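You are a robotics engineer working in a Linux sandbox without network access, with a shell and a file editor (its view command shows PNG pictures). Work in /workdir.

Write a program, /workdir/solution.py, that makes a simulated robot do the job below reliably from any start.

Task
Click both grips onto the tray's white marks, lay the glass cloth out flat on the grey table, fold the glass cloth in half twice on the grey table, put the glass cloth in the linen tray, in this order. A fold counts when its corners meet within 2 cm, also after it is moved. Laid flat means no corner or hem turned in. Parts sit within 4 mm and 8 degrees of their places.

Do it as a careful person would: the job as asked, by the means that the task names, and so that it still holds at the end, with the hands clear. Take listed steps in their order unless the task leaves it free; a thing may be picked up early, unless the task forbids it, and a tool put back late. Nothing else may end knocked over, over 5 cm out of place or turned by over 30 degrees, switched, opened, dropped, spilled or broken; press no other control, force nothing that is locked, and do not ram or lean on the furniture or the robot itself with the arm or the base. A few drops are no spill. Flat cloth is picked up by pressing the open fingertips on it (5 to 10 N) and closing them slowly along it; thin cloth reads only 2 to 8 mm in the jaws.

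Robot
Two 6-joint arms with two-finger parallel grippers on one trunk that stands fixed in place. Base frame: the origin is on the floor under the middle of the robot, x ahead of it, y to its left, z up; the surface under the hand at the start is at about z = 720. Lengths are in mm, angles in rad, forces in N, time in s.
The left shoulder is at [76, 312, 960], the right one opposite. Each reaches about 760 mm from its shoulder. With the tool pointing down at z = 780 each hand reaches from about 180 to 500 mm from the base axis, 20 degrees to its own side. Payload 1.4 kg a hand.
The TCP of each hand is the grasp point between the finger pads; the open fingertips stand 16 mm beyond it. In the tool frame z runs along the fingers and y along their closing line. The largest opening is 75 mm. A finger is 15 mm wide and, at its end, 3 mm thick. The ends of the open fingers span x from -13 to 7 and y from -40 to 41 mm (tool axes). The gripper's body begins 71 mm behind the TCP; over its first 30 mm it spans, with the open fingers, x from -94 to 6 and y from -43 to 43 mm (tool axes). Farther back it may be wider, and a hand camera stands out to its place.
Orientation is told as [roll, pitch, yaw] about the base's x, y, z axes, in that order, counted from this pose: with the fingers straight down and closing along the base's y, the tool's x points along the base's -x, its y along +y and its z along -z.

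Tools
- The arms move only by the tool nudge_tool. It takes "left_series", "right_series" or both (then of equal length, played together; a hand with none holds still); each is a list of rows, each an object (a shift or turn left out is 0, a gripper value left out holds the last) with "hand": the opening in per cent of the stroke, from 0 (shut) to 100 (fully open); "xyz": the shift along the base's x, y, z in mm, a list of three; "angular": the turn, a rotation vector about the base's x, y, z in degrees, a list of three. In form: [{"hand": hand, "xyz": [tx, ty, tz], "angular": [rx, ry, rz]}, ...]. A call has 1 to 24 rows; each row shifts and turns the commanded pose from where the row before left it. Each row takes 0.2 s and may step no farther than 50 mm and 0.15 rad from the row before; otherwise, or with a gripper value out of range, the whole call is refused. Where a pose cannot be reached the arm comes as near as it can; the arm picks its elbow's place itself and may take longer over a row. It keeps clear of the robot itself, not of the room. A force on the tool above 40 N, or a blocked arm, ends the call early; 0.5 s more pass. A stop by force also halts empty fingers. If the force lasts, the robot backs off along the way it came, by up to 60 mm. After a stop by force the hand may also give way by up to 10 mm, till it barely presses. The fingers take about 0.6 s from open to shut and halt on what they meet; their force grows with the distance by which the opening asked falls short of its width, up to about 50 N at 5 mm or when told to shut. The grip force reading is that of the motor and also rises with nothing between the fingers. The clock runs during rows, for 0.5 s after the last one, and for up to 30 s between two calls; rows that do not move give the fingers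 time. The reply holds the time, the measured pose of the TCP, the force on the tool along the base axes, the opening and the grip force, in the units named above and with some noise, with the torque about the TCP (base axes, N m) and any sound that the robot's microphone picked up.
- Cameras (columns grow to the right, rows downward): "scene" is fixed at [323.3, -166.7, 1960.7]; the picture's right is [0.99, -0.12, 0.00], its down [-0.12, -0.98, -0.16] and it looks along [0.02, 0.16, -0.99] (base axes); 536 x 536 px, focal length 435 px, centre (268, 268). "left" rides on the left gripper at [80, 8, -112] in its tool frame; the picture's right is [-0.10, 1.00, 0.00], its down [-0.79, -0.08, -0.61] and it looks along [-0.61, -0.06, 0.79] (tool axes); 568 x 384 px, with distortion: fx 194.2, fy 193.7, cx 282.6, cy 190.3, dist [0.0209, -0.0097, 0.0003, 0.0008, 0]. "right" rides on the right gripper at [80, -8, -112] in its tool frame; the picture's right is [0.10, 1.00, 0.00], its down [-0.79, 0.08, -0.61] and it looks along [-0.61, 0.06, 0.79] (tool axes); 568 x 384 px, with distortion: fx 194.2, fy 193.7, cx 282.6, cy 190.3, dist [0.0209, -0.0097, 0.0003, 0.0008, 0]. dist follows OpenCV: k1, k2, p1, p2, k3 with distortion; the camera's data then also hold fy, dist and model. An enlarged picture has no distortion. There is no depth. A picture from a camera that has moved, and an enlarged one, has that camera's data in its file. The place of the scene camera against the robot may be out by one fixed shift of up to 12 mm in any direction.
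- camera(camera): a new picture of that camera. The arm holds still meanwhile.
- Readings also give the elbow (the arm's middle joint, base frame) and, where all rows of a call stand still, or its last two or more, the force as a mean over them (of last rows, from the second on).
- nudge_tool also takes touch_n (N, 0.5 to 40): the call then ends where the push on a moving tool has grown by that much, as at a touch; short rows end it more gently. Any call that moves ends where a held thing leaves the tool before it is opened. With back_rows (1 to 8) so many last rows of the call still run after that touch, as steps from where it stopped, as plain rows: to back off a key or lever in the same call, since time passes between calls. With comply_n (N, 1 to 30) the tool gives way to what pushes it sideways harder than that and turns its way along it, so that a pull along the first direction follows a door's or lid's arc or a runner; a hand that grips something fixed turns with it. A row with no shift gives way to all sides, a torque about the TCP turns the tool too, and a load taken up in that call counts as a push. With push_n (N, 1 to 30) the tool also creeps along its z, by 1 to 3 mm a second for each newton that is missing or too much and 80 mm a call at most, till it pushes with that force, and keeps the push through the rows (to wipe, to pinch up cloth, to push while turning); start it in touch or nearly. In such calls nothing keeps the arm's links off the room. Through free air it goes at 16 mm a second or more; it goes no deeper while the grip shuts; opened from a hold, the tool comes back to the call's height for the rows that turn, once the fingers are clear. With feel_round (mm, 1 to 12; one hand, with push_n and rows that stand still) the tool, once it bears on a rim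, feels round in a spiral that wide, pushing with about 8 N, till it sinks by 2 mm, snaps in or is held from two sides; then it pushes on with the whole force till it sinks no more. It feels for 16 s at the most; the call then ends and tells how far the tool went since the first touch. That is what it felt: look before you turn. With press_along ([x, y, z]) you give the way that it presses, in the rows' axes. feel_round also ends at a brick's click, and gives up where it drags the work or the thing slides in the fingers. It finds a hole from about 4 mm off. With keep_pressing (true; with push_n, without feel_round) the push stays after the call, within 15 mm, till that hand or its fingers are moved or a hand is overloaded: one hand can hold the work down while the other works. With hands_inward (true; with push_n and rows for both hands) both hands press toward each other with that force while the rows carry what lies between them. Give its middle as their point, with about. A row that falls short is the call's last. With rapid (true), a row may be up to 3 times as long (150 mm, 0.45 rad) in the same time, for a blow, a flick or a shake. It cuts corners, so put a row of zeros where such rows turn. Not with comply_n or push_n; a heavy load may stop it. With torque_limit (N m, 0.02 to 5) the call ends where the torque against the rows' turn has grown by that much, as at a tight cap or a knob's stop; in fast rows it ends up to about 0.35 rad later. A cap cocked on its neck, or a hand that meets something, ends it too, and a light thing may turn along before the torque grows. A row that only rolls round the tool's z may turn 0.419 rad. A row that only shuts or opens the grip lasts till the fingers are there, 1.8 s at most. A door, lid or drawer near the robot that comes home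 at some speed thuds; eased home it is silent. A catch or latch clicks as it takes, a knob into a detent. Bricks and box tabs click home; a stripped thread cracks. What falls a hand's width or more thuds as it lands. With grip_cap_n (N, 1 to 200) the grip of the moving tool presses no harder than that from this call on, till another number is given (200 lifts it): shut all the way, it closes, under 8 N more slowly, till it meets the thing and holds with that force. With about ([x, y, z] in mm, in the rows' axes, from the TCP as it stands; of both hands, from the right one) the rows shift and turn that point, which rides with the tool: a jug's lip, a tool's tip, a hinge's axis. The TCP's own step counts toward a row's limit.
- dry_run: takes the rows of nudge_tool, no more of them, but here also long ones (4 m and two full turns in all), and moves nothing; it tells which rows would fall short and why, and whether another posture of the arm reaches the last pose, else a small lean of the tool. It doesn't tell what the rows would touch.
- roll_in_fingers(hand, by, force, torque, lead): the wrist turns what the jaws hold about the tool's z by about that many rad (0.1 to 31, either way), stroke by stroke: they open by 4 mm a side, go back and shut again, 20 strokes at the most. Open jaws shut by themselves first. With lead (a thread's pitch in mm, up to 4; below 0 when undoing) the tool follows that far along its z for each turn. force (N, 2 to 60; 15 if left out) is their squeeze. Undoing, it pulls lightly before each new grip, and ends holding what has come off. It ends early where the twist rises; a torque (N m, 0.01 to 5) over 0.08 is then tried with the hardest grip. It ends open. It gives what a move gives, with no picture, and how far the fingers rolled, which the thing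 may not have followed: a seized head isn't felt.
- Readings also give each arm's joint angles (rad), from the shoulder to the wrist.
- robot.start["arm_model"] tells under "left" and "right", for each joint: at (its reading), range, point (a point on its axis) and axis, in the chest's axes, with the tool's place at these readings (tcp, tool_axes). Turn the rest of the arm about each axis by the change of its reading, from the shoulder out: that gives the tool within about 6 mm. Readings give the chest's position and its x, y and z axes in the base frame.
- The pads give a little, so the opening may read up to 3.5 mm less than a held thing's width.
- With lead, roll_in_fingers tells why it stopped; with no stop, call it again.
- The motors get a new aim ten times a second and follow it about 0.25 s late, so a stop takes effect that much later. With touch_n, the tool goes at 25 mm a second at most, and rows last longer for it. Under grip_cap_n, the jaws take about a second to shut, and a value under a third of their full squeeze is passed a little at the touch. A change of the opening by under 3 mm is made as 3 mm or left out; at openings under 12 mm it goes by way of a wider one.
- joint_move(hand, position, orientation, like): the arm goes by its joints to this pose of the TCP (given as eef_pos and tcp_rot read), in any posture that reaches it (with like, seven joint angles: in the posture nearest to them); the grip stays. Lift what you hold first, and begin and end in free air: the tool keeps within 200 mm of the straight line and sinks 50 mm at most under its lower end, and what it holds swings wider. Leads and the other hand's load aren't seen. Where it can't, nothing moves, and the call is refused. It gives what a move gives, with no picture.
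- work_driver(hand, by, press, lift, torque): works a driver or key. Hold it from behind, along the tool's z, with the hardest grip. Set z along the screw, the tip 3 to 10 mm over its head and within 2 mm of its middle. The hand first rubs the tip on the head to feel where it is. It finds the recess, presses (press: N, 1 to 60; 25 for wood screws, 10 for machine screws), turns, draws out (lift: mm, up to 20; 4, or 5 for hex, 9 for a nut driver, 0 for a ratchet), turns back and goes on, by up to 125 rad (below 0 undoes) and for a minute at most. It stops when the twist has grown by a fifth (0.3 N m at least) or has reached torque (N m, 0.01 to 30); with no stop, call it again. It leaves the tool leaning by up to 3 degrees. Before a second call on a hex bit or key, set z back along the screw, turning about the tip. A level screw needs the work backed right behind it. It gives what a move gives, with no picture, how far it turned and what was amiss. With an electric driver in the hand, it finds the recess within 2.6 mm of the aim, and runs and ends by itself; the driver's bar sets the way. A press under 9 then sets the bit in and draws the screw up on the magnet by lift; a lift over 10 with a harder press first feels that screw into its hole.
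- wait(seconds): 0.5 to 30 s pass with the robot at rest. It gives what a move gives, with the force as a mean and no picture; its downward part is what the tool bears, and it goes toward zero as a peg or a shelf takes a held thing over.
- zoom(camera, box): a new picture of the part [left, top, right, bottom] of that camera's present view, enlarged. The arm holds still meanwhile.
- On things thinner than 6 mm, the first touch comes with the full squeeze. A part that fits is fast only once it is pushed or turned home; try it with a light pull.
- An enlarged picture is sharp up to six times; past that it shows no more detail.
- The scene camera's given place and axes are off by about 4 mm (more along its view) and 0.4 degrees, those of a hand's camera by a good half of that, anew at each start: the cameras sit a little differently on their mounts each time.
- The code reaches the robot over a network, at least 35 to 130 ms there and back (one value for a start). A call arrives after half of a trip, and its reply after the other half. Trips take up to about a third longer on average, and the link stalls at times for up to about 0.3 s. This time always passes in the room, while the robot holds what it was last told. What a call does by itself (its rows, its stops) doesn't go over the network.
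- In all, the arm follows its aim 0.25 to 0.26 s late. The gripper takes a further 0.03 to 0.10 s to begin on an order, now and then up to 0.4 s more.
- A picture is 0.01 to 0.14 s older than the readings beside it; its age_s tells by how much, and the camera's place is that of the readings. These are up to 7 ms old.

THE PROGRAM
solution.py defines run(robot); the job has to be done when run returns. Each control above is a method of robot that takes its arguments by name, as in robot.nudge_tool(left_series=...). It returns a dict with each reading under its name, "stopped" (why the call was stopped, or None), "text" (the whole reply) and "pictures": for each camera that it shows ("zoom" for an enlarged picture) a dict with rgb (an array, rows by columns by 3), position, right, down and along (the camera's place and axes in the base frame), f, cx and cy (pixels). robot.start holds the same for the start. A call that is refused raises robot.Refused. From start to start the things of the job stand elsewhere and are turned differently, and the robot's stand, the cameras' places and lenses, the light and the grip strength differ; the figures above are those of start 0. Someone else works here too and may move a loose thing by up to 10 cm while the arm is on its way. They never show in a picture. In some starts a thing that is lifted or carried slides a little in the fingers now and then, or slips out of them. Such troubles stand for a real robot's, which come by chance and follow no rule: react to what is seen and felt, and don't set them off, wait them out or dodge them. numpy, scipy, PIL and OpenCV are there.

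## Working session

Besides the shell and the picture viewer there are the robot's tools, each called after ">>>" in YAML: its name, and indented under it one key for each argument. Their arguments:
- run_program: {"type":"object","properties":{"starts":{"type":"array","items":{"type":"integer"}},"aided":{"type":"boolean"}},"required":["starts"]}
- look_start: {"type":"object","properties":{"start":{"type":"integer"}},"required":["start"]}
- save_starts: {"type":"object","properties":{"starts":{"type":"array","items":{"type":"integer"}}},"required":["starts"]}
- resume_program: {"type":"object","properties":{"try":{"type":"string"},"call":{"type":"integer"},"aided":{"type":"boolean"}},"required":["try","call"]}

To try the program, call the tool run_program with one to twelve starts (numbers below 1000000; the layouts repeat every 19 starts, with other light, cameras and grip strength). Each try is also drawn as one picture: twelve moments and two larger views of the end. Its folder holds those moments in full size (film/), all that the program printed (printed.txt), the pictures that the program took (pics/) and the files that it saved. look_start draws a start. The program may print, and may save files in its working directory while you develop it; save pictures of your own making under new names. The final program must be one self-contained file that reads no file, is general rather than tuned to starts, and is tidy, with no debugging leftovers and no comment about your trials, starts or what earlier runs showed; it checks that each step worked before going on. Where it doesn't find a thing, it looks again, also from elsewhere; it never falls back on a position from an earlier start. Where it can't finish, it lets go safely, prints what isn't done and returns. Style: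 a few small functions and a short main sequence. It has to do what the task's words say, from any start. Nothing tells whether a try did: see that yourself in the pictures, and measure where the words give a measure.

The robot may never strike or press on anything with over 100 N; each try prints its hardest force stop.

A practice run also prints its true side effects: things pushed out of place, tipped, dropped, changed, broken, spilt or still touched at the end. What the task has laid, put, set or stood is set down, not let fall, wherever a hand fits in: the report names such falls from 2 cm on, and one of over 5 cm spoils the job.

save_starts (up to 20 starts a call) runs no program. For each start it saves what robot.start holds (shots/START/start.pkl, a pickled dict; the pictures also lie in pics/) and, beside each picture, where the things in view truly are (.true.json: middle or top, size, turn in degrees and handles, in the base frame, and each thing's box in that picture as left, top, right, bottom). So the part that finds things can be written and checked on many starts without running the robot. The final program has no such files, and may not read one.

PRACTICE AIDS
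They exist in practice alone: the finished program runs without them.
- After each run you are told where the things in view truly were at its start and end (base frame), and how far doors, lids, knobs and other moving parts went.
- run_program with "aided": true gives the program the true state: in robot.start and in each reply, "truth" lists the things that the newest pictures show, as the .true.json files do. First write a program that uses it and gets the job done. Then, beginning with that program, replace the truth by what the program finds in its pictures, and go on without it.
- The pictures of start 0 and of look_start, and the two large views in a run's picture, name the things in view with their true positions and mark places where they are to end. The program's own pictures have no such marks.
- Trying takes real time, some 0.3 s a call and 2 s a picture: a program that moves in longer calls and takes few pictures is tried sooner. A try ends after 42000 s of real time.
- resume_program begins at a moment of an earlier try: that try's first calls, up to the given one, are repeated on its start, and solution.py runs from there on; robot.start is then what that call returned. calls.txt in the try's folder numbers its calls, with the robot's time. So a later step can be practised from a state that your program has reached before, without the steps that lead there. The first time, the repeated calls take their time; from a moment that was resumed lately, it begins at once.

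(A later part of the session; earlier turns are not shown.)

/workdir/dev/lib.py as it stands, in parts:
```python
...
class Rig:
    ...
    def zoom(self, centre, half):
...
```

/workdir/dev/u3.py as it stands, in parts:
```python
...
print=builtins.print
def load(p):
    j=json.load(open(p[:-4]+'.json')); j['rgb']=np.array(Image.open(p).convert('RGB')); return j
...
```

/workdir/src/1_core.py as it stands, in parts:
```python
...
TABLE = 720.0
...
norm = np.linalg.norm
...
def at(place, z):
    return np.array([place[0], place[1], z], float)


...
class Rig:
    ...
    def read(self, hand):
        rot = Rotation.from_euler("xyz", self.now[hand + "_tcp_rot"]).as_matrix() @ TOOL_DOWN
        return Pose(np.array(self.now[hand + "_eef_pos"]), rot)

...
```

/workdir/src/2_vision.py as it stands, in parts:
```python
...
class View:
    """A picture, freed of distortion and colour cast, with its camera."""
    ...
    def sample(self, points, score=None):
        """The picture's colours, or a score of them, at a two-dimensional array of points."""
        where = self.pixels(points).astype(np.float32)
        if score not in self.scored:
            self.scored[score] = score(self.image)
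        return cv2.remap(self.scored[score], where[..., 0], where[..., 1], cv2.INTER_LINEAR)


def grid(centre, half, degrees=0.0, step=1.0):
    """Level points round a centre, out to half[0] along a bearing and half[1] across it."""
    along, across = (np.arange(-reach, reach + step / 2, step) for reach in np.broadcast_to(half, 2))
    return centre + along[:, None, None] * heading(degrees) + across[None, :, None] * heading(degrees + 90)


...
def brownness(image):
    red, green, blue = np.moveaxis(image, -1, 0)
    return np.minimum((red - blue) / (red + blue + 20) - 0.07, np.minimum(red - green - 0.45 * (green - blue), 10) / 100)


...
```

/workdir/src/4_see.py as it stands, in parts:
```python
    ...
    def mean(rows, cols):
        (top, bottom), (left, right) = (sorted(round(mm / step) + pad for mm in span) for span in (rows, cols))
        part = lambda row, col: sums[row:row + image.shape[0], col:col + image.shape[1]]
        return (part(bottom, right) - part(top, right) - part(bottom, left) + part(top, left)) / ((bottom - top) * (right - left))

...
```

```bash
cd /workdir && cat src/4_see.py
```

```text
# ---------------------------------------------------------------- seeing the cloth

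CLOTH_LEVEL = TABLE + 2
LONG, SHORT = 492.0, 338.0
STRIPE = 14.0  # white stripes run along the long side, the first one on its very edge
FLAT, STRIP, PACKET = (497.0, 323.0), (497.0, 158.0), (252.0, 158.0)  # what the green measures after none, one and two folds

Corner = namedtuple("Corner", "score place inward hand hemmed")
Corner.__doc__ = "A corner that lies open. Looking inward along its short edge, it is on the side of that hand."


def side_of(hand):
    return 1 if hand == "left" else -1


def left_edge(look, tray):
    """The y at which the floor shows beside the table, left of the tray."""
    points = grid(tray.point(50, 170, TABLE), (180, 130))
    view = look(points[180, 130], 180)
    floor = cluster(ndimage.binary_opening(view.sample(points, brownness) > 0, iterations=3), 5)
    floor &= (np.abs(tray.local(points)) > Tray.HALF + 6).any(-1)
    if floor.any(1).sum() < 60:
        raise Trouble("the table's edge is not in sight")
    edge = np.percentile(points[0, floor[floor.any(1)].argmax(1), 1], 20)
    return edge - 14 * max(0.0, view.centre[1] - edge) / (view.centre[2] - TABLE)  # from beyond the edge, the top's side shows too


def box_means(image, step):
    """A function that gives, for each cell, the mean over a box at given distances (mm) from it."""
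    pad = int(100 / step)
    sums = cv2.integral(np.pad(image.astype(np.float32), pad, mode="edge"))

    def mean(rows, cols):
        (top, bottom), (left, right) = (sorted(round(mm / step) + pad for mm in span) for span in (rows, cols))
        part = lambda row, col: sums[row:row + image.shape[0], col:col + image.shape[1]]
        return (part(bottom, right) - part(top, right) - part(bottom, left) + part(top, left)) / ((bottom - top) * (right - left))

    return mean


def find_corners(view, centre, half, bearings, step=2.0, doubt=1.0):
    """Corners of the cloth: a square green patch with bare table beyond it. A hem that does not show costs at most a doubt."""
    found = []
    for inward in bearings:
        points = grid(at(centre, CLOTH_LEVEL), half, inward, step)
        green, light = box_means(view.sample(points, greenness) > 0, step), box_means(view.sample(points, lightness) + 1, step)
        for hand in HANDS:
            way = -side_of(hand) * np.array([1, 1])
            square = (green((0, 12), way * (0, 44)) + green((0, 16), way * (0, 10)) - 1 - green((-10, 0), way * (0, 44))
                      - 2 * green((-26, -10), way * (-10, 44)) - green((-10, 16), way * (-10, 0)))
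            bare = np.maximum(light((-26, -18), way * (2, 42)), light((-12, -2), way * (-12, -4)))
            hem = light((-10, -4), way * (2, 42)) / bare - 1
            stripe = green((20, 58), way * (2, 30)) - green((72, 82), way * (2, 30))
            contrast = np.minimum(0.09, 255 / bare - 1.11)  # a hem cannot outshine a table that is itself white in the picture
            for hemmed, score in ((True, square - np.clip(5 * (contrast - hem), 0, doubt)), (False, square - (1 - stripe) / 2 - 5 * np.maximum(hem - 0.05, 0))):
                for cell in np.argwhere((score > 0.6) & (score == ndimage.maximum_filter(score, 9))):
                    place = points[tuple(cell)] - step / 2 * (heading(inward) + heading(inward + 90)) - hemmed * STRIPE * heading(inward)
                    found.append(Corner(score[tuple(cell)], place, wrap(inward), hand, hemmed))
    best = []
    for corner in sorted(found, key=lambda corner: -corner.score):
        if all(norm(corner.place - other.place) > 30 for other in best):
            best.append(corner)
    return best


class Cloth:
    """The cloth as a camera shows it, with the middle, the sides and the bearing of a rectangle round its green."""

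    def __init__(self, look):
        points = grid(at((480, -20), CLOTH_LEVEL), (330, 600), step=3)
        green = cluster(ndimage.binary_opening(look(points[110, 200], 600).sample(points, greenness) > 0), 5)
        if green.sum() < 500:
            raise Trouble("the cloth is not in sight")
        low, high = points[green].min(0), points[green].max(0)
        middle, half = (low + high) / 2, (high - low)[:2] / 2 + 45
        self.view, self.points = look(middle, half.max()), grid(middle, half)
        self.green = self.view.sample(self.points, greenness)
        centre, self.size, line = rectangle_round(self.points[cluster(ndimage.binary_opening(self.green > 0, iterations=2), 14)])
        self.centre, self.line = at(centre, CLOTH_LEVEL), wrap(line - 90, 180)
        save("cloth", self.view.sample(self.points)[::-1, ::-1]); true_corners(None)  # DEV

    def measures(self, size, within):
        return np.abs(self.size - size).max() < within

    def point(self, ahead, left):
        """A point of the rectangle, told from -1 to 1 across it and along it."""
        return self.centre + ahead * self.size[1] / 2 * heading(self.line) + left * self.size[0] / 2 * heading(self.line + 90)

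    def outline(self, view):
        """The borders of the green, for a cloth that lies level."""
        places, normals = borders(self.green)
        points = self.points[0, 0] + np.c_[places[:, ::-1], np.zeros(len(places))]
        return points, np.c_[normals[:, 0], -normals[:, 1], np.zeros(len(places))]

    def corners(self, bearings):
        found = find_corners(self.view, self.centre, norm(self.size) / 2 + 50, bearings)
        print("   corners", [(round(float(k.score), 2), k.place[:2].astype(int).tolist(), int(k.inward), k.hand, k.hemmed) for k in found])  # DEV
        return found


def near_pair(cloth):
    """The corners of the white hem for both hands, where the cloth lies beyond that hem."""
    hemmed = [corner for corner in cloth.corners(range(-48, 49, 6)) if corner.hemmed]
    for first, second in product(hemmed, hemmed):
        if first.score > 0.75 and first.hand != second.hand and (first.place - second.place)[1] * side_of(first.hand) > 150:
            return {first.hand: first, second.hand: second}
```

```bash
cd /workdir && head -c 29000 src/5_cloth.py
```

```text
# ---------------------------------------------------------------- taking hold of the cloth

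TOUCH = TABLE + TIP  # the TCP's height when the fingertips stand on the table
PINCH = 42.0  # the opening with which the pinch of a hem begins
MIDDLE_PINCH = 48.0  # and that of the middle line
INSET = (30.0, 9.0)  # from a corner to its pinch: along the long edge, and inward
NEAR_EDGE = 285.0  # where the spread cloth is to begin, clear of the trunk


def sight_tray(rig, tray):
    """Learn both arms' errors from the tray, in postures like those for the cloth."""
    for hand in HANDS:
        for across, z, degrees, lean in ((-190, 880, 40, 25), (-170, 830, 15, 30)):
            place = tray.point(-110, across, z)
            rig.travel({hand: holding(rig, hand, np.r_[max(place[0], 335), place[1:]], facing(degrees, lean))})
            rig.sight_fingers(hand)
            rig.locate(hand, tray.outline, yellowness)
        park(rig, [hand])


def leaning(rig, hand, place, degrees, leans=(20, 27, 34, 41, 47, 10, 0, -10, -20, -28)):
    """The tool at a place with the first lean that reaches it."""
    for lean in leans:
        pose = Pose(place, facing(degrees, lean))
        if rig.reaches(hand, pose) and rig.reaches(hand, pose, 12 * UP) and rig.reaches(hand, raised(pose, 90)):
            return pose
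    raise Trouble("a place on the cloth is out of reach")


def tilted(rot, way, degrees):
    """A tool's orientation with the wrist tipped along a level way."""
    return turn(np.radians(degrees) * np.cross(UP, way)) @ rot


def holding(rig, hand, place, rot, way=heading(180)):
    """The pose at a place, tilted along a way or leant as little as the reach needs."""
    for tilt, lean in sorted(product(range(-42, 46, 7), range(-25, 46, 5)), key=lambda change: 2 * change[0] ** 2 + change[1] ** 2):
        pose = Pose(place, tilted(rot, way, tilt) @ turn([0.0, -np.radians(lean), 0.0]))
        if rig.reaches(hand, pose):
            if tilt or lean: print("      holding", hand, place, tilt, lean)  # DEV
            return pose
    raise Trouble("a place for the cloth is out of reach")


def through(*stages):
    return {h: [stage[h] for stage in stages] for h in stages[0]}


def approach(rig, cloth, goals, opening):
    """Come over a cloth that lies level, and match the hands' pictures to it."""
    rig.jaws(list(goals), opening)
    rig.travel({h: holding(rig, h, goal.pos + 120 * UP, goal.rot) for h, goal in goals.items()})
    for hand in goals:
        rig.locate(hand, cloth.outline, greenness)
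    rig.move({h: raised(goal, 50) for h, goal in goals.items()})
    for hand in goals:
        rig.locate(hand, cloth.outline, greenness)


def bear_down(rig, goals, force, fingers=2):
    """Press the open fingertips down till they have found the table's height, and with two fingers its slope; gives the poses in which they rest."""
    rig.settle({h: raised(goal, 8) for h, goal in goals.items()})
    rig.move({h: raised(goal, 1) for h, goal in goals.items()}, step=8)
    for _ in range(4):
        with suppress(Trouble):
            rig.press(goals, force)
        misses = [rig.rests_at(h, goal, fingers) for h, goal in goals.items()]
        print("      felt", [(round(m[0], 1), round(np.degrees(m[1]), 2)) for m in misses], [rig.now[h + "_contact_force"][2] for h in goals], [rig.pose(h).pos - goal.pos for h, goal in goals.items()])  # DEV
        goals = {h: Pose(at(rig.pose(h).pos, goal.pos[2]), goal.rot) for h, goal in goals.items()}
        if all((fingers < 2 or abs(slope) < 0.008) and abs(height) < 2 for height, slope in misses):
            break
    return goals


def pinch(rig, goals, force=10, fingers=2):
    """Press the open fingertips on the cloth, gather a pleat, take it with the weight off and lift it a little; gives the poses of the pinch."""
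    goals = bear_down(rig, goals, 12, fingers)
    peek(rig, goals, "pressed")  # DEV
    narrow = max(max(rig.width(h) for h in goals) - 32, 13)
    for _ in range(6):
        with suppress(Trouble):  # a call may end as the cloth shifts under the fingers
            rig.press(goals, force)
            rig.jaws(list(goals), *np.arange(max(rig.width(h) for h in goals) - 7, narrow + 3, -7), narrow)
            break
    peek(rig, goals, "gathered")  # DEV
    with suppress(Trouble):
        rig.move({h: raised(goal, 1.5) for h, goal in goals.items()}, step=8)
    for _ in range(3):
        with suppress(Trouble):
            rig.jaws(list(goals), 0)
            break
    print("      shut", [rig.pose(h).pos - goal.pos for h, goal in goals.items()])  # DEV
    with suppress(Trouble):
        rig.move({h: raised(goal, 22) for h, goal in goals.items()}, step=15)
    peek(rig, goals, f"pinched {[rig.width(h) for h in goals]}")  # DEV
    return goals


def check_hold(rig, hands, layers=1):
    if not all(1.8 * layers - 0.9 < rig.width(h) < 6.5 for h in hands):
        raise Trouble("the fingers do not hold the cloth")


def smooth_out(rig, goals, outward):
    """Set pinched hems down, and open the fingers on them so that the outer ones iron the pleats flat."""
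    rig.settle({h: raised(goal, 8) for h, goal in goals.items()}, within=2, tries=2)
    rig.move({h: raised(goal, 1) for h, goal in goals.items()}, step=8)
    rig.press(goals, 5)
    openings = np.linspace(14, PINCH, 4)
    paths = {h: [Pose(goal.pos + opening / 2 * outward[h], goal.rot) for opening in openings] for h, goal in goals.items()}
    rig.move(paths, load=5 * UP, openings=openings)
    peek(rig, goals, "opened")  # DEV
    lift_off(rig, goals)


def set_down(rig):
    """Draw what the hands still hold of the cloth down onto the table, and let go of it."""
    poses = {h: rig.pose(h) for h in HANDS if 1 < rig.width(h) < 8 and rig.pose(h).pos[2] > TOUCH + 45}
    if poses:
        with suppress(Trouble):
            rig.move({h: holding(rig, h, at((LANE, pose.pos[1]), TOUCH + 20), facing(bearing(pose.rot[:, 1]) - 90, 10)) for h, pose in poses.items()}, step=20)
    let_go(rig, HANDS)


# ---------------------------------------------------------------- spreading

def outward_of(corner):
    return side_of(corner.hand) * heading(corner.inward + 90)


def corner_pose(rig, hand, corner, inset=INSET):
    return leaning(rig, hand, at(corner.place - inset[0] * outward_of(corner) + inset[1] * heading(corner.inward), TOUCH), corner.inward)


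def close_look(rig, hand, corner, within):
    """Find a corner again in the hand's picture."""
    view = rig.glance(hand)
    seen = find_corners(view, corner.place, within + 45, corner.inward + np.arange(-15, 16, 3), step=0.5 if within < 30 else 1.0, doubt=0.08)
    print("   near", hand, [(round(float(k.score), 2), (k.place - corner.place)[:2].round(1).tolist(), int(k.inward), k.hand, k.hemmed) for k in seen]); save("close", view.image)  # DEV
    seen = [other for other in seen if other[3:] == corner[3:] and norm(other.place - corner.place) < within]
    if not seen:
        raise Trouble("the corner is no longer there")
    return seen[0]


def touch_corner(rig, hand, corner):
    """Stand the fingertips on a corner, which also tells the table's height there; gives the corner as the hand saw it."""
    rig.jaws([hand], 24)
    rig.travel({hand: raised(corner_pose(rig, hand, corner), 90)})
    rig.move({hand: raised(corner_pose(rig, hand, corner), 55)})
    corner = close_look(rig, hand, corner, 45)
    bear_down(rig, {hand: corner_pose(rig, hand, corner, (23, 13))}, 8)
    return corner


def take_corner(rig, hand, corner):
    """Pinch up the hem next to a corner, with the outer finger just on its edge."""
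    corner = touch_corner(rig, hand, corner)
    lift_off(rig, [hand])
    for roll in (0.0, 1.0, -1.0, 0.0):
        rig.jaws([hand], 62)
        rig.move({hand: raised(corner_pose(rig, hand, corner), 55)})
        with suppress(Trouble):
            corner = close_look(rig, hand, corner, 30)
        rig.settle({hand: raised(corner_pose(rig, hand, corner), 8)}, within=1.5)
        with suppress(Trouble):
            corner = close_look(rig, hand, corner, 15)
        rig.jaws([hand], PINCH)
        goal = corner_pose(rig, hand, corner, (29 + 3 * (hand == "right"), 9))
        goals = pinch(rig, {hand: Pose(goal.pos, tilted(goal.rot, outward_of(corner), roll))}, fingers=1 if roll else 2)
        if 1.2 < rig.width(hand) < 3.3:
            return goals[hand]
        if rig.width(hand) > 1.2:
            smooth_out(rig, goals, {hand: outward_of(corner)})
    raise Trouble("a corner would not be pinched")


def draw_out(rig, hand, corner, target):
    """Slide a corner to another place under the open fingertips, and turn it square to the robot."""
    touch_corner(rig, hand, corner)
    rig.move({hand: leaning(rig, hand, at(target, TOUCH), 0)}, step=12, load=7 * UP)
    peek(rig, [hand], "slid")  # DEV
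    lift_off(rig, [hand])
    park(rig, [hand])


def tighten(rig, stage, span, most):
    """Draw the hands apart till the cloth holds them back; gives the span that keeps it just taut."""
    for span in np.arange(span + 12, most, 12):
        rig.move(stage(span), step=10)
        reached = (rig.pose("left").pos - rig.pose("right").pos)[1]
        if span - reached > 14:
            break
    print("   span", span, round(reached, 1))  # DEV
    return reached + 5


def hang_and_lay(rig, corners, middle):
    """Lift the cloth by two corners till it hangs free, and draw it down over the table."""
    first = take_corner(rig, "right", corners["right"])
    rig.move({"right": Pose(first.pos - 20 * outward_of(corners["right"]) + 15 * UP, first.rot)}, step=15)
    take_corner(rig, "left", corners["left"])

    def both(x, height, lean, span, splay=0.0):
        rots = {h: tilted(facing(0, lean), heading(-90 * side_of(h)), splay) for h in HANDS}
        return {h: Pose(np.array([x, middle + side_of(h) * span / 2 - TIP * rot[1, 2], TOUCH + height]), rot) for h, rot in rots.items()}

    def furthest(xs, height, lean):
        return next((x for x in xs if all(rig.reaches(h, pose) for h, pose in both(x, height, lean, span).items())), xs[-1])

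    span = LONG - 2 * INSET[0] - PINCH - 20
    far, end = furthest(range(720, 400, -10), SHORT, 82) - 8, furthest(range(int(NEAR_EDGE), 400, 5), 0, 0) + INSET[1]
    rig.move(through(both(430, 170, 45, span - 15), both(540, SHORT, 68, span), both(far, SHORT, 82, span)), step=25)
    span = tighten(rig, lambda span: both(far, SHORT, 82, span), span, LONG - 20)
    peek(rig, [], f"hang {far} {end}")  # DEV
    rig.move(through(both(far, SHORT - 35, 80, span), both(end + 110, 100, 30, span, 12), both(end + 30, 28, 5, span, 25)), step=20)
    peek(rig, HANDS, "over")  # DEV
    rig.move(through(both(end + 2, 5, 0, span, 25), both(end + 2, 6, 0, span)), step=10)  # with the fingers splayed, the corners' tips land pointing outward
    peek(rig, HANDS, "down")  # DEV
    smooth_out(rig, both(end + 2, 0, 0, span), {h: side_of(h) * heading(90) for h in HANDS})
    park(rig)


def spread_further(rig, cloth, middle):
    """Take one step toward a flat cloth."""
    corners = near_pair(cloth)
    if not corners:
        raise Trouble("no two corners lie open")
    left = corners["left"]
    if norm(left.place - corners["right"].place) < 300:
        target = left.place + 130 * heading(left.inward + 135)
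        draw_out(rig, "right", left, (max(target[0], 350), target[1]))
    else:
        hang_and_lay(rig, corners, middle)


def flat_corner(rig, cloth, hand, ahead):
    """Where a corner of the spread cloth lies, if it lies open; a hand looks for one that the scene camera does not show."""
    place, inward = cloth.point(ahead, side_of(hand)), cloth.line + 90 + 90 * ahead

    def shown(view):
        seen = find_corners(view, place, 80, inward + np.arange(-15, 16, 5), step=1.0)
        print("   shows", [(round(float(k.score), 2), (k.place - place)[:2].round(1).tolist(), int(k.inward), k.hand, k.hemmed) for k in seen])  # DEV
        return [corner.place for corner in seen if corner.score > 0.72 and norm(corner.place - place) < 40][:1]

    if found := shown(cloth.view):
        return found
    rig.travel({hand: holding(rig, hand, at(cloth.point(0.3 * ahead, side_of(hand)), TOUCH + 90), facing(cloth.line - 90 * side_of(hand), 10))})
    view = rig.locate(hand, cloth.outline, greenness)
    park(rig, [hand])
    return shown(view)


def lies_flat(rig, cloth):
    """Whether all four corners lie open, with edges of full length between them."""
    if not cloth.measures(FLAT, 16):
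        return False
    ring = [place for corner in (("left", -1), ("right", -1), ("right", 1), ("left", 1)) for place in flat_corner(rig, cloth, *corner)]
    if len(ring) == 4: print("   sides", norm(ring - np.roll(ring, -1, 0), axis=1))  # DEV
    return len(ring) == 4 and (norm(ring - np.roll(ring, -1, 0), axis=1) > np.array([LONG, SHORT] * 2) - 22).all()


# ---------------------------------------------------------------- folding

def end_near(rig, guess, degrees):
    """The middle of the cloth's end that lies near a place, looking along the cloth toward it."""
    points = grid(at(guess, CLOTH_LEVEL), (50, 110), degrees)
    green = rig.look(guess, 120).sample(points, greenness) > 0
    across = green[:10].mean(0) > 0.8
    if across.sum() < 40:
        raise Trouble("the cloth's end is not in sight")
    last = len(green) - 1 - green[::-1, across].argmax(0)
    print("      end", last[::14] - 50)  # DEV
    return points[int(np.median(last)), 110]


def end_of(rig, cloth, hand):
    return end_near(rig, cloth.point(0, side_of(hand)), cloth.line + 90 * side_of(hand))


def stripe_border(view, place, line, reach=20, level=CLOTH_LEVEL - 1):
    """The point near a place where, going along a bearing, the green gives way to a stripe."""
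    points = grid(at(place, level), (reach, 6), line, 0.25)
    green = (view.sample(points, greenness) > 0).mean(1) > 0.5
    ends = np.nonzero(green[:-1] & ~green[1:])[0]
    if not len(ends):
        raise Trouble("a stripe is not in sight")
    return points[ends[0], 24]


def holds_middle(rig, hand, line):
    """Whether the next stripes show a pinch to be a small pleat right on the middle line."""
    view, place = rig.glance(hand), rig.pose(hand).pos
    far, near = (stripe_border(view, place + 55 * heading(way), way, 35) for way in (line, line + 180))
    print("      lopsided", hand, round((far - place) @ heading(line), 1), round((near - place) @ heading(line), 1))  # DEV
    return abs((far + near - 2 * place) @ heading(line) - STRIPE) < 10 and norm(far - near) > 106


def take_middle(rig, hand, goal, line):
    """Pinch up the long middle line at one of its ends."""
    level = goal.rot
    for roll in (0.0, -1.0, 1.0, -2.0):
        rig.jaws([hand], MIDDLE_PINCH)
        rig.settle({hand: raised(goal, 9)})
        goal = Pose(at(stripe_border(rig.glance(hand), goal.pos, line), TOUCH), tilted(level, heading(line), roll))
        held = pinch(rig, {hand: goal}, force=14, fingers=1)
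        if 1.2 < rig.width(hand) < 3.3 and holds_middle(rig, hand, line):
            return held[hand]
        print("   RETRY middle", hand, rig.width(hand))  # DEV
        smooth_out(rig, held, {hand: np.zeros(3)})
    raise Trouble("the cloth's middle would not be pinched")


def first_fold(rig, cloth, middle):
    """Lift the long middle line till both halves hang together, and draw them down away from the robot."""
    ends, line = {h: end_of(rig, cloth, h) for h in HANDS}, cloth.line
    goals = {h: leaning(rig, h, at(ends[h] - 14 * side_of(h) * heading(line + 90), TOUCH), line - 90 * side_of(h), (10, 0, 20)) for h in HANDS}
    approach(rig, cloth, goals, MIDDLE_PINCH)
    goals = {h: take_middle(rig, h, goal, line) for h, goal in goals.items()}
    span, end = norm(goals["left"].pos - goals["right"].pos) + 12, 500

    def both(x, height):
        hanging = height > 100  # both ends are swept back and the left one lands first, or its corner would be run over
        places = {h: np.array([x, middle + side_of(h) * span / 2, TOUCH + height - 7 * side_of(h) * hanging]) for h in HANDS}
        return {h: holding(rig, h, places[h], facing(side_of(h) * (20 * hanging - 90), 10)) for h in HANDS}

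    rig.move(through(both(460, 185), both(end - 238, 175)), step=20)
    check_hold(rig, HANDS)
    peek(rig, HANDS, "hang")  # DEV
    rig.move(through(*(both(end - short, height) for short, height in ((232, 166), (155, 138)))), step=15)
    peek(rig, HANDS, "touch")  # DEV
    rig.move(through(*(both(end - short, height) for short, height in ((105, 108), (58, 62), (14, 18), (0, 9)))), step=15)
    rig.move(through(*(both(end + opening / 2, 8) for opening in (16, 32, 48))), openings=(16, 32, 48))
    rig.move(through(both(end + 24, 9), both(end + 22, 55)), step=15)
    park(rig)


def lower_stripe(view, place, line, guess):
    """How far ahead the lower half's stripe begins at a place; a guess holds where it does not show near there."""
    with suppress(Trouble):
        seen = stripe_border(view, place, line, 38) @ heading(line)
        print("   lower", round(seen - guess, 1))  # DEV
        if abs(seen - guess) < 16:
            return seen
    return guess


def askew(rig, line, lower):
    """How far the half that the right hand is laying down lies too far ahead, judged by its stripe and that of the lower half."""
    view, place, way, behind = rig.glance("right"), rig.pose("right").pos, heading(line + 90), np.arange(-130, -54, 15)
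    lower = lower_stripe(view, place + 20 * way, line, lower)
    upper = [stripe_border(view, place + back * way, line, 40, TABLE + 5) @ heading(line) for back in behind]
    print("      top stripe", np.array(upper) - lower, "hand", round(place @ heading(line) - lower, 1)); save("peek", view.image)  # DEV
    return np.polyval(np.polyfit(behind, upper, 1), 20) - lower + 5


def second_fold(rig, cloth, tray):
    """Sweep up both layers of the strip's right end and roll it over onto the left one, till the fold lies at the middle."""
    line, start = cloth.line, at(end_of(rig, cloth, "right"), TOUCH)
    way, across = heading(line + 90), heading(line)

    def over(forward, height, tilt=0.0):
        return {"right": holding(rig, "right", start + forward * way + height * UP, tilted(facing(line, 15), -way, tilt), -way)}

    approach(rig, cloth, over(15.5, 1, 2.4), 52)
    rig.settle(over(15.5, 9, 2.4))
    held = stripe_border(rig.glance("right"), start + 22 * way, line, 35) @ across
    held -= pinch(rig, over(15.5, 1, 2.4))["right"].pos @ across - 4
    check_hold(rig, ["right"], layers=2)
    far = end_of(rig, cloth, "left")
    lower = stripe_border(rig.look(far, 120), far - 20 * way, line, 35) @ across
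    rig.move(through(over(70, 70), over(160, 140), over(LONG / 2, 175)), step=20)
    start = at(far - LONG * way, TOUCH)
    start += (lower - held - start @ across) * across
    rig.move(through(over(LONG - 150, 125), over(LONG - 100, 80)), step=15)
    rig.calibration = rig.calibration.loosened("right", Calibration.SWUNG)
    with suppress(Trouble):
        rig.locate("right", tray.outline, yellowness)
    forward, excess = LONG - 76, 10.0
    for measured in (False, True):
        lower = lower_stripe(rig.glance("right"), start + (LONG - 20) * way, line, lower)
        start += (lower - held - start @ across) * across
        rig.settle(over(forward, 57), within=2, tries=2)
        if not measured:
            with suppress(Trouble):
                excess = (far - end_near(rig, far - LONG / 2 * way, line - 90)) @ way - LONG / 2
            print("   at", round(forward - LONG), "excess", round(excess + 1.5, 1))  # DEV
            forward = LONG - 65 + 0.8 * np.clip(excess, 0, 20)
    with suppress(Trouble): print("   at", round(forward - LONG), "excess", round((far - end_near(rig, far - LONG / 2 * way, line - 90)) @ way - LONG / 2 + 1.5, 1))  # DEV
    for tries_left in (2, 1, 0):
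        rig.settle(over(forward + 17, 15), within=2, tries=1)
        miss = 0.0
        with suppress(Trouble):
            miss = np.clip(askew(rig, line, lower), -16, 16)
        print("   askew", round(miss, 1))  # DEV
        if abs(miss) < 4 or not tries_left:
            break
        rig.move(over(forward - 30, 92), step=15)
        start -= 0.8 * miss * across
        rig.move(over(forward - 30, 92))
        rig.settle(over(forward, 57), within=2, tries=2)
    rig.jaws(["right"], 14, 34, 34)
    rig.move(through(over(forward + 23, 32), over(forward + 23, 70)), step=10)
    park(rig, ["right"])


def rolled_back(cloth):
    """How far from the packet's loose end the edges of its top layers show."""
    points = grid(cloth.point(0, 1) - 60 * heading(cloth.line + 90), (60, 66), cloth.line - 90)
    steep = np.abs(ndimage.gaussian_filter(np.log(cloth.view.sample(points, lightness) + 10), (1, 2), order=(1, 0))) > 0.022
    green = ndimage.binary_erosion((cloth.view.sample(points, greenness) > 0)[[15, -1]].all(0), iterations=4, border_value=1)
    return np.percentile(np.r_[0, (steep * np.arange(len(steep))[:, None]).max(0)[green]], 75)


def spreader(pin, way, opening, roll):
    """The left tool with one finger at a pin and the other one further along a way, lifted by a roll."""
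    return {"left": Pose(pin.pos + opening / 2 * (way + np.radians(roll) * UP), tilted(pin.rot, -way, roll))}


def pin_down(rig, cloth, back, aside, opening, roll):
    """Stand the left fingers on the packet, the rear one at a distance from the loose end; gives that finger's pose."""
    way, end = heading(cloth.line + 90), end_of(rig, cloth, "left")
    pin = leaning(rig, "left", at(end - back * way + aside * heading(cloth.line), TOUCH + 4), cloth.line, (15, 20, 27, 10))
    goals = spreader(pin, way, opening, roll)
    approach(rig, cloth, goals, opening)
    return Pose(at(bear_down(rig, goals, 8, 1 if roll else 2)["left"].pos - opening / 2 * way, pin.pos[2]), pin.rot)


def stroke(rig, cloth, pin, stages, force):
    """Move the free finger through stages of opening and roll while the other one stays on its pin."""
    with suppress(Trouble):
        rig.move(through(*(spreader(pin, heading(cloth.line + 90), *stage) for stage in stages)), load=force * UP, openings=[stage[0] for stage in stages])


def lift_off(rig, hands):
    rig.move({h: [raised(rig.pose(h), height) for height in (0, 45)] for h in hands}, step=12)


def unroll(rig, cloth):
    """Pin the packet behind its rolled hem with one finger, and push the roll open with the other."""
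    pin = pin_down(rig, cloth, rolled_back(cloth) + 26, -25, 13, 3)
    peek(rig, ["left"], "pinned")  # DEV
    stroke(rig, cloth, pin, [(opening, 3) for opening in np.linspace(13, STROKE, 9)], 7)
    peek(rig, ["left"], "stroked")  # DEV
    lift_off(rig, ["left"])
    park(rig, ["left"])


def uncurl(rig, cloth):
    """Pin the packet with one finger, stroke its curled corners down with the other, and bend them the other way."""
    pin = pin_down(rig, cloth, 75, -55, 26, 0)
    stroke(rig, cloth, pin, ((26, 3), (33, 4.5), (40, 5), (48, 4), (55, 3.5), (62, 3)), 6)
    stroke(rig, cloth, pin, [(opening, 0) for opening in (62, 62, 55, 48, 41, 34)], 11)
    peek(rig, ["left"], "gathered")  # DEV
    stroke(rig, cloth, pin, [(opening, 0) for opening in (42, 50, 58)], 7)
    lift_off(rig, ["left"])
    peek(rig, ["left"], "up")  # DEV
    park(rig, ["left"])


# ---------------------------------------------------------------- putting it away

LANE = 345.0  # the x along which the packet is pushed past the tray
OVERHANG = 33.0  # how far the packet's loose end juts over the table's edge to be taken


def slide_to_edge(rig, cloth, edge):
    """Push the packet under the fingertips past the tray, till its loose end juts over the table's left edge."""
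    line, way = cloth.line, heading(cloth.line + 90)
    loose, closed = (end_of(rig, cloth, hand) for hand in HANDS)
    start = holding(rig, "left", at(loose - 75 * way, TOUCH + 4), facing(line - 30, 10))
    approach(rig, cloth, {"left": start}, 20)
    rig.settle({"left": raised(start, 8)}, within=2, tries=2)
    rig.move({"left": raised(start, 1)}, step=8)
    rig.press({"left": start}, 6)
    fold, trim = edge + OVERHANG - LONG / 2, rig.trim["left"].copy()
    last = fold + (rig.pose("left").pos - closed) @ way
    path = [holding(rig, "left", at((LANE, start.pos[1] + share * (last - start.pos[1])), TOUCH + 4), facing(-30, 10)) for share in (0.1, 0.5, 1)]
    rig.move({"left": path}, step=15, load=6 * UP)
    for _ in range(4):
        miss = at(path[-1].pos - rig.pose("left").pos, 0)
        print("   miss", miss)  # DEV
        with suppress(Trouble):
            miss[1] = np.clip(fold - end_near(rig, (LANE, fold), -90)[1], miss[1] - 15, miss[1] + 15)
        print("   seen", miss)  # DEV
        if -4 < miss[1] < 2.5:
            break
        rig.trim["left"][:3] += 0.8 * miss
        rig.move({"left": path[-1]}, step=8, load=6 * UP)
    rig.trim["left"], stop = trim, rig.pose("left")
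    peek(rig, ["left"], "slid")  # DEV
    rig.press({"left": stop}, 6)  # the pull has to be off before the weight is, or the top layers would be drawn on
    rig.move({"left": [raised(stop, height) for height in (0, 45)]}, step=12)
    park(rig, ["left"])


def take_packet(rig, tray, place):
    """Bring one finger up under the end that juts out at a place on the table's edge, and shut the other on all four layers."""
    def jaw(out, height, opening=STROKE):
        return {"left": Pose(place + out * heading(90) + height * UP - TIP * rot[:, 2] - (opening / 2 + 1.5) * rot[:, 1], rot)}

    for lean in (10, 15, 20, 25, 30, 5, 0):
        rot = tilted(facing(15, lean), heading(105), 50)
        if all(rig.reaches("left", jaw(*stage)["left"]) for stage in ((50, 90), (50, -38), (10, -38))):
            break
    else:
        raise Trouble("the table's edge is out of reach")
    print("   lean", lean)  # DEV
    rig.jaws(["left"], STROKE)
    rig.travel(jaw(50, 90))
    with suppress(Trouble):
        rig.locate("left", tray.outline, yellowness)
    rig.move(jaw(50, -5))
    rig.settle(jaw(45, -33), within=2, tries=2)
    rig.settle(jaw(11, -33), within=1.5)
    peek(rig, ["left"], "under")  # DEV
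    rig.move(through(jaw(7, -22), jaw(8, -12), jaw(9, 3)), step=8)
    peek(rig, ["left"], "up")  # DEV
    with suppress(Trouble):
        rig.move(through(*(jaw(8, 3, opening) for opening in (55, 35, 14))), openings=(55, 35, 14))
    rig.jaws(["left"], 0)
    peek(rig, ["left"], f"shut {rig.width('left')}")  # DEV
    if not 2.8 < rig.width("left") < 6.5:
        rig.jaws(["left"], 35)
        rig.move(through(jaw(45, 3, 35), jaw(50, 50, 35)), step=12)
        raise Trouble("the fingers do not hold all four layers")


def lay_in_tray(rig, tray):
    """Let the packet hang from its level loose end, and draw it down into the tray away from the robot."""
    start, hem = rig.pose("left").pos, heading(0) @ rig.pose("left").rot
    lean, last = np.degrees(np.arctan2(hem[2], -hem[0])), 85

    def carried(place, degrees, tilt=-20):  # with the wrist tipped back, the corners cannot fold under
        ahead = heading(degrees + 90)
        return holding(rig, "left", place, tilted(facing(degrees, lean), ahead, tilt), ahead)

    def over(along, height):
        return carried(tray.point(along, 14, FLOOR + TIP + height), tray.yaw - 90, -20 if height > 100 else -8)

    rig.move({"left": [carried(start + (0, -18, 14), 0, 20), carried(start + (0, -36, 25), 0, -8)]}, step=15)
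    rig.move({"left": [carried(start + (0, -112, 104), 0), carried(at(start + (0, -195, 0), TOUCH + 192), 0),
                       carried(at(start + (0, -180, 0), TOUCH + 295), -30), over(-130, 295), over(-146, 245)]}, step=20)
    peek(rig, ["left"], "hang")  # DEV
    check_hold(rig, ["left"], layers=2)
    wipe = ((-148, 226), (-115, 212), (-70, 197), (-20, 175))  # the fold is dragged along the floor, or it would roll as it lands
    rig.move({"left": [over(*stage) for stage in (*wipe, (20, 135), (50, 90), (75, 45), (last, 18))]}, step=14)
    peek(rig, ["left"], "low")  # DEV
    rig.move({"left": [over(last + opening / 2, 18) for opening in (14, 26)]}, openings=(14, 26))
    rig.move({"left": [over(last + 35, 18), over(last + 38, 45), over(last + 30, 90)]}, step=15)
    park(rig)
```

```bash
cd /workdir && cat dev/u5.py; cat dev/off.py; ls runs/178_start502 | head; ls runs/178_start502/pics | head -20; cat b.sh; cat strip.py
```

```text
exec(open('/workdir/dev/u3.py').read().split("if __name__")[0])
d='runs/178_start502'
Z=sorted(glob.glob(d+'/pics/*zoom.png'))
L=open(d+'/log.txt').read().split('SEARCH')[0]; t=[l for l in L.split('\n') if l.startswith('   tray')]; n=2*len(t)
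import re
v=[float(x) for x in re.findall(r'-?\d+\.?\d*',t[-1])]; tray=Tray(np.array(v[:2]),v[2],())
ims=[]
for p in Z[n:n+3]:
    view=View(load(p)); points=grid(tray.point(50,170,TABLE),(180,130))
    im=view.sample(points); ims+= [im, np.dstack([255*(view.sample(points,brownness)>0)]*3)]
    print(p, im[100:250,200:250].mean((0,1)), im[100:250,100:110].mean((0,1)))
cv2.imwrite('m.png',np.clip(np.hstack(ims),0,255).astype(np.uint8)[:,:,::-1])
# offline helper: load the sources with a fake robot made from a saved start
import sys,pickle,json,glob,builtins,os
os.chdir('/workdir')
for f in ('1_core','0_dev','2_vision','3_tray','4_see','5_cloth','6_main'): exec(open(f'src/{f}.py').read())
def save(*a): pass
class Fake:
    def __init__(s,n): s.start=pickle.load(open(f'shots/{n}/start.pkl','rb'))
def fake(n):
    n = n if os.path.exists(f"shots/{n}") else n % 19
    rig=Rig(Fake(n)); rig.look=lambda c,h: rig.scene
    rig.truth=json.load(open(glob.glob(f'shots/{n}/pics/*scene.true.json')[0]))['things']
    return rig
calls.txt
d001_loc_left.png
d002_loc_left.png
d003_loc_left.png
d004_loc_left.png
d005_loc_left.png
d006_loc_left.png
d007_loc_left.png
d008_loc_left.png
d009_loc_left.png
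000_left.json
000_left.png
000_right.json
000_right.png
000_scene.json
000_scene.png
003_zoom.json
003_zoom.png
004_zoom.json
004_zoom.png
005_zoom.json
005_zoom.png
006_zoom.json
006_zoom.png
007_zoom.json
007_zoom.png
012_left.json
012_left.png
014_left.json
014_left.png
#!/bin/bash
./mk.sh src/1_core.py src/0_dev.py src/2_vision.py src/3_tray.py src/4_see.py src/5_cloth.py "$@"
#!/usr/bin/env python3
# builds the final solution.py from src/, without the DEV lines
import re, py_compile
text = "".join(open(f"/workdir/src/{n}.py").read() for n in ("1_core", "2_vision", "3_tray", "4_see", "5_cloth", "6_main"))
text = "".join(l for l in text.splitlines(True) if not l.rstrip().endswith("# DEV"))
text = re.sub(r"\n{4,}", "\n\n\n", text)
open("/workdir/solution.py", "w").write(text)
py_compile.compile("/workdir/solution.py", doraise=True)
print("stripped", len(text.splitlines()))
```

```bash
cd /workdir && cat dev/u3.py | head -30; cat > dev/u6.py <<'E'
exec(open('/workdir/dev/u3.py').read().split("if __name__")[0])
def cast_of(rgb):
    image = cv2.GaussianBlur(rgb.astype(np.float32), (0, 0), 0.7)
    some = image.reshape(-1, 3)[::5]
    grey = some[(np.ptp(some, axis=1) < 0.22 * some.max(1)) & (some.max(1) > 70)]
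    return np.median(grey / grey.mean(1, keepdims=True), axis=0)
np.set_printoptions(precision=3)
for d in sorted(glob.glob('runs/178_start*')+glob.glob('runs/177_start*')):
    if not os.path.isdir(d): continue
    p=load(d+'/pics/000_scene.png'); c0=cast_of(p['rgb'])
    Z=sorted(glob.glob(d+'/pics/*zoom.png'))
    cs=[]
    for z in Z:
        q=load(z)
        if np.linalg.norm(np.array(q['position'])-p['position'])<1: cs.append(cast_of(q['rgb']))
    cs=np.array(cs)
    v=View(p); v.scored={None:p['rgb'].astype(np.float32)}
    t=v.sample(grid(at((480,-20),TABLE),(200,380),step=5)).reshape(-1,3); t=t[(np.ptp(t,axis=1)<0.3*t.max(1))&(t.max(1)>70)]
    builtins.print(d,'scene',c0,'table',np.median(t/t.mean(1,keepdims=True),0),np.median(t,0),'zooms',np.median(cs,0),'min',cs.min(0),'max',cs.max(0))
E
python3 dev/u6.py
```

```text
exec(open('/workdir/dev/off.py').read())
from PIL import Image
print=builtins.print
def load(p):
    j=json.load(open(p[:-4]+'.json')); j['rgb']=np.array(Image.open(p).convert('RGB')); return j
def setpic(rig,p,hand='left'):
    j=load(p); s=1 if hand=='left' else -1
    A=np.array([j['right'],j['down'],j['along']]).T
    p0=rig.robot.start['pictures'][hand]; A0=np.array([p0['right'],p0['down'],p0['along']]).T
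    now=rig.now; rig.now=rig.robot.start; r0=rig.read(hand); rig.now=dict(now)
    rot=A@A0.T@r0.rot; pos=np.array(j['position'])-rot@r0.rot.T@(np.array(p0['position'])-r0.pos)
    u,_,vt=np.linalg.svd(rot); rot=u@vt
    rig.now[hand+'_eef_pos']=pos; rig.now[hand+'_tcp_rot']=Rotation.from_matrix(rot@TOOL_DOWN).as_euler('xyz')
    q=np.zeros(7); q[rig.arms[hand].real]=rig.arms[hand].solve(Pose(pos,rot))[0]; rig.now[hand+'_joint angles']=q
    rig.robot.camera=lambda camera: {'pictures':{hand:j}}
if __name__=='__main__':
    P=sorted(glob.glob('runs/178_start511/pics/*left.png'))[1:]
    rig=fake(300)
    T=[Tray(np.array(c),y,(-1,1)) for c,y in (((403.8,375.2),-.95),((412.4,374.5),-.48),((431.5,378.8),1.81))]
    for p,t,w in zip(P,[T[0],T[1],T[2],T[2],T[2],T[2]._replace(bare=(1,))],(34,34,60,60,13,13)):
        setpic(rig,p); rig.now['left_grip_width']=w; t0=time.process_time(); v=rig.locate('left',t.outline,yellowness); print(time.process_time()-t0)
    P=sorted(glob.glob('runs/178_start500/pics/*left.png'))[1:]
    rig=fake(300); t=Tray(np.array([410.6,368.4]),-.51,(1,))
    for p,w in zip(P[7:10],(60,60,13)):
        setpic(rig,p); rig.now['left_grip_width']=w; v=rig.locate('left',t.outline,yellowness)
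    print(held_middle(v,rig.pose('left')))
runs/177_start103 scene [1.06  1.014 0.925] table [1.048 1.02  0.932] [125.906 122.375 111.594] zooms [1.041 1.016 0.943] min [1.037 1.015 0.927] max [1.058 1.018 0.947]
runs/177_start104 scene [1.033 1.037 0.931] table [1.017 1.043 0.94 ] [156.031 159.812 143.674] zooms [1.008 1.034 0.959] min [1.007 1.034 0.942] max [1.023 1.04  0.961]
runs/177_start105 scene [1.006 1.03  0.962] table [0.997 1.036 0.965] [125.406 129.816 119.844] zooms [0.994 1.031 0.974] min [0.986 1.029 0.962] max [1.006 1.035 0.983]
runs/177_start106 scene [1.038 1.012 0.945] table [1.031 1.016 0.952] [138.812 136.532 126.792] zooms [1.031 1.015 0.953] min [1.023 1.012 0.943] max [1.04  1.017 0.963]
runs/177_start107 scene [1.016 1.028 0.952] table [1.001 1.032 0.966] [141.375 145.519 135.347] zooms [0.998 1.028 0.973] min [0.989 1.027 0.957] max [1.013 1.033 0.983]
runs/177_start108 scene [1.039 1.014 0.943] table [1.031 1.018 0.95 ] [136.262 134.01  123.688] zooms [1.033 1.017 0.949] min [1.024 1.014 0.943] max [1.039 1.019 0.959]
runs/177_start109 scene [1.075 1.017 0.908] table [1.059 1.023 0.914] [134.695 129.258 114.   ] zooms [1.054 1.018 0.928] min [1.048 1.016 0.913] max [1.07  1.024 0.934]
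runs/177_start110 scene [0.994 1.01  0.989] table [0.984 1.015 1.   ] [128.505 133.    130.404] zooms [0.988 1.012 1.   ] min [0.981 1.009 0.988] max [0.996 1.016 1.004]
runs/177_start111 scene [1.056 1.019 0.926] table [1.044 1.024 0.93 ] [154.125 150.699 135.   ] zooms [1.04  1.02  0.939] min [1.034 1.018 0.925] max [1.053 1.026 0.946]
runs/177_start112 scene [1.032 1.009 0.954] table [1.023 1.014 0.961] [139.75  138.208 130.424] zooms [1.022 1.013 0.966] min [1.019 1.01  0.958] max [1.028 1.014 0.969]
runs/177_start113 scene [1.065 1.014 0.915] table [1.058 1.021 0.918] [132.107 126.938 112.535] zooms [1.053 1.016 0.931] min [1.046 1.014 0.917] max [1.065 1.02  0.939]
runs/177_start89 scene [1.022 1.017 0.962] table [1.006 1.024 0.97 ] [116.293 118.292 111.741] zooms [1.003 1.019 0.976] min [0.993 1.014 0.968] max [1.014 1.022 0.988]
runs/178_start500 scene [1.001 1.008 0.985] table [0.991 1.012 0.996] [116.41  119.    116.422] zooms [0.991 1.01  0.998] min [0.989 1.009 0.987] max [1.001 1.013 0.999]
runs/178_start501 scene [1.041 1.014 0.94 ] table [1.034 1.018 0.947] [156.607 153.938 142.688] zooms [1.036 1.016 0.948] min [1.03  1.014 0.937] max [1.044 1.02  0.952]
runs/178_start502 scene [0.937 1.047 1.009] table [0.927 1.052 1.021] [119.587 135.875 131.438] zooms [0.93  1.046 1.021] min [0.92  1.034 0.926] max [1.044 1.051 1.034]
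runs/178_start503 scene [0.966 1.012 1.016] table [0.952 1.015 1.033] [156.453 166.418 168.781] zooms [0.957 1.014 1.028] min [0.951 1.012 1.016] max [0.967 1.016 1.033]
runs/178_start504 scene [1.075 1.017 0.907] table [1.069 1.023 0.906] [117.938 112.643  99.527] zooms [1.063 1.02  0.916] min [1.054 1.017 0.907] max [1.074 1.022 0.928]
runs/178_start505 scene [1.054 1.032 0.915] table [1.045 1.042 0.911] [142.055 141.559 123.   ] zooms [1.039 1.034 0.927] min [1.032 1.031 0.912] max [1.054 1.04  0.934]
runs/178_start506 scene [1.065 1.036 0.897] table [1.053 1.046 0.9  ] [136.344 135.305 115.817] zooms [1.045 1.036 0.919] min [1.035 1.034 0.898] max [1.061 1.043 0.93 ]
runs/178_start507 scene [1.055 1.009 0.936] table [1.049 1.014 0.937] [126.465 121.875 112.219] zooms [1.04  1.011 0.948] min [1.034 1.009 0.936] max [1.053 1.014 0.954]
runs/178_start508 scene [1.016 1.011 0.966] table [1.006 1.017 0.976] [141.423 143.    136.3  ] zooms [1.005 1.012 0.982] min [0.998 1.011 0.966] max [1.017 1.017 0.987]
runs/178_start509 scene [1.04  1.032 0.928] table [1.031 1.04  0.926] [141.598 142.458 125.283] zooms [1.021 1.032 0.947] min [1.012 1.029 0.933] max [1.037 1.037 0.959]
runs/178_start510 scene [1.072 1.02  0.906] table [1.063 1.025 0.912] [144.323 138.996 123.17 ] zooms [1.06  1.023 0.917] min [1.053 1.021 0.906] max [1.072 1.025 0.924]
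runs/178_start511 scene [1.045 1.041 0.913] table [1.041 1.046 0.912] [141.032 141.17  122.634] zooms [1.033 1.044 0.922] min [1.028 1.042 0.912] max [1.042 1.046 0.929]
```

```bash
cd /workdir && cat > dev/u7.py <<'E'
exec(open('/workdir/dev/u3.py').read().split("if __name__")[0])
def cast_of(rgb):
    image = cv2.GaussianBlur(rgb.astype(np.float32), (0, 0), 0.7)
    some = image.reshape(-1, 3)[::5]
    grey = some[(np.ptp(some, axis=1) < 0.22 * some.max(1)) & (some.max(1) > 70)]
    return np.median(grey / grey.mean(1, keepdims=True), axis=0)
np.set_printoptions(precision=3)
R=[]
for f in sorted(glob.glob('shots/*/pics/*scene.png')):
    p=load(f); c0=cast_of(p['rgb'])
    v=View(p); v.scored={None:p['rgb'].astype(np.float32)}
    t=v.sample(grid(at((480,-20),TABLE),(200,380),step=5)).reshape(-1,3); t=t[(np.ptp(t,axis=1)<0.22*t.max(1))&(t.max(1)>70)]
    c=np.median(t/t.mean(1,keepdims=True),0)
    th=json.load(open(f[:-4]+'.true.json'))['things']; tb=[x for x in th if x['name']=='grey table'][0]; edge=tb['top'][1]+475
    fl=v.sample(grid(at((520,edge+70),TABLE),(120,30),step=3)).reshape(-1,3)/c
    R.append((np.abs(c0-c).max(),f.split('/')[1],c0,c,len(t),np.median(fl,0),(brownness(fl)>0).mean()))
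for r in sorted(R,key=lambda r:-r[0])[:6]: print(*r)
print()
for r in sorted(R,key=lambda r:r[-1])[:14]: print(*r)
print()
for r in sorted(R,key=lambda r:r[4])[:4]: print(*r)
E
python3 dev/u7.py
```

```text
0.0292207 394 [1.014 1.031 0.959] [0.984 1.038 0.978] 7344 [68.54  54.58  44.572] 1.0
0.026589513 327 [0.977 1.013 1.012] [0.95  1.018 1.031] 8037 [111.682  93.704  82.388] 0.9988242210464433
0.025378585 30 [1.    1.015 0.985] [0.975 1.022 1.003] 8162 [114.602  96.817  86.445] 0.9917695473251029
0.021847248 374 [1.027 1.023 0.953] [1.005 1.03  0.964] 9088 [76.998 65.288 59.112] 0.9841269841269841
0.021609306 47 [1.067 1.007 0.925] [1.046 1.011 0.943] 7513 [123.578  98.779  79.613] 1.0
0.020031989 57 [1.077 1.022 0.9  ] [1.091 1.028 0.88 ] 6315 [94.492 70.729 51.463] 1.0

0.00826931 325 [1.012 1.026 0.957] [1.005 1.034 0.959] 8172 [233.075 235.156 254.468] 0.0
0.012089491 4 [1.057 1.014 0.926] [1.045 1.017 0.935] 7813 [221.618 230.011 251.567] 0.014697236919459141
0.0049934387 349 [1.054 1.014 0.928] [1.049 1.018 0.932] 8769 [82.082 77.496 82.501] 0.17577895355673134
0.0066940784 307 [0.985 1.014 0.999] [0.987 1.02  0.993] 7774 [46.196 45.561 43.178] 0.2821869488536155
0.016254544 89 [1.022 1.017 0.962] [1.006 1.024 0.97 ] 7985 [28.982 29.614 30.899] 0.31393298059964725
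0.015194893 368 [1.047 1.024 0.931] [1.032 1.033 0.933] 8687 [123.777 108.041  99.362] 0.8430335097001763
0.007996917 358 [1.044 1.017 0.939] [1.036 1.021 0.942] 8984 [103.446  89.114  81.362] 0.8753674309229865
0.0054177046 36 [1.05  1.016 0.933] [1.046 1.021 0.932] 9645 [107.775  92.535  84.571] 0.8930041152263375
0.008802891 40 [1.039 1.019 0.943] [1.03  1.027 0.942] 8247 [117.26  101.849  92.625] 0.8953556731334509
0.007774949 371 [1.032 1.024 0.945] [1.024 1.031 0.944] 9437 [122.591 106.455  97.416] 0.9035861258083481
0.01007688 344 [1.037 1.033 0.932] [1.027 1.04  0.931] 8021 [113.263  97.733  88.67 ] 0.9059376837154615
0.012863636 361 [1.051 0.999 0.946] [1.038 1.004 0.958] 8532 [140.467 120.597 109.136] 0.9065255731922398
0.016379595 12 [1.04  1.015 0.943] [1.024 1.022 0.954] 7485 [103.796  88.928  79.965] 0.9118165784832452
0.0061807632 365 [1.078 1.02  0.902] [1.072 1.026 0.901] 8279 [126.928 108.755  97.953] 0.9141681363903587

0.006310284 383 [1.106 0.998 0.892] [1.107 1.005 0.889] 5856 [109.536  78.629  51.958] 1.0
0.020031989 57 [1.077 1.022 0.9  ] [1.091 1.028 0.88 ] 6315 [94.492 70.729 51.463] 1.0
0.009235501 28 [1.084 1.031 0.881] [1.075 1.038 0.886] 6911 [79.293 59.843 44.846] 1.0
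0.0053237677 25 [1.096 1.019 0.884] [1.093 1.024 0.883] 6917 [92.128 78.07  70.192] 0.9888300999412111
```

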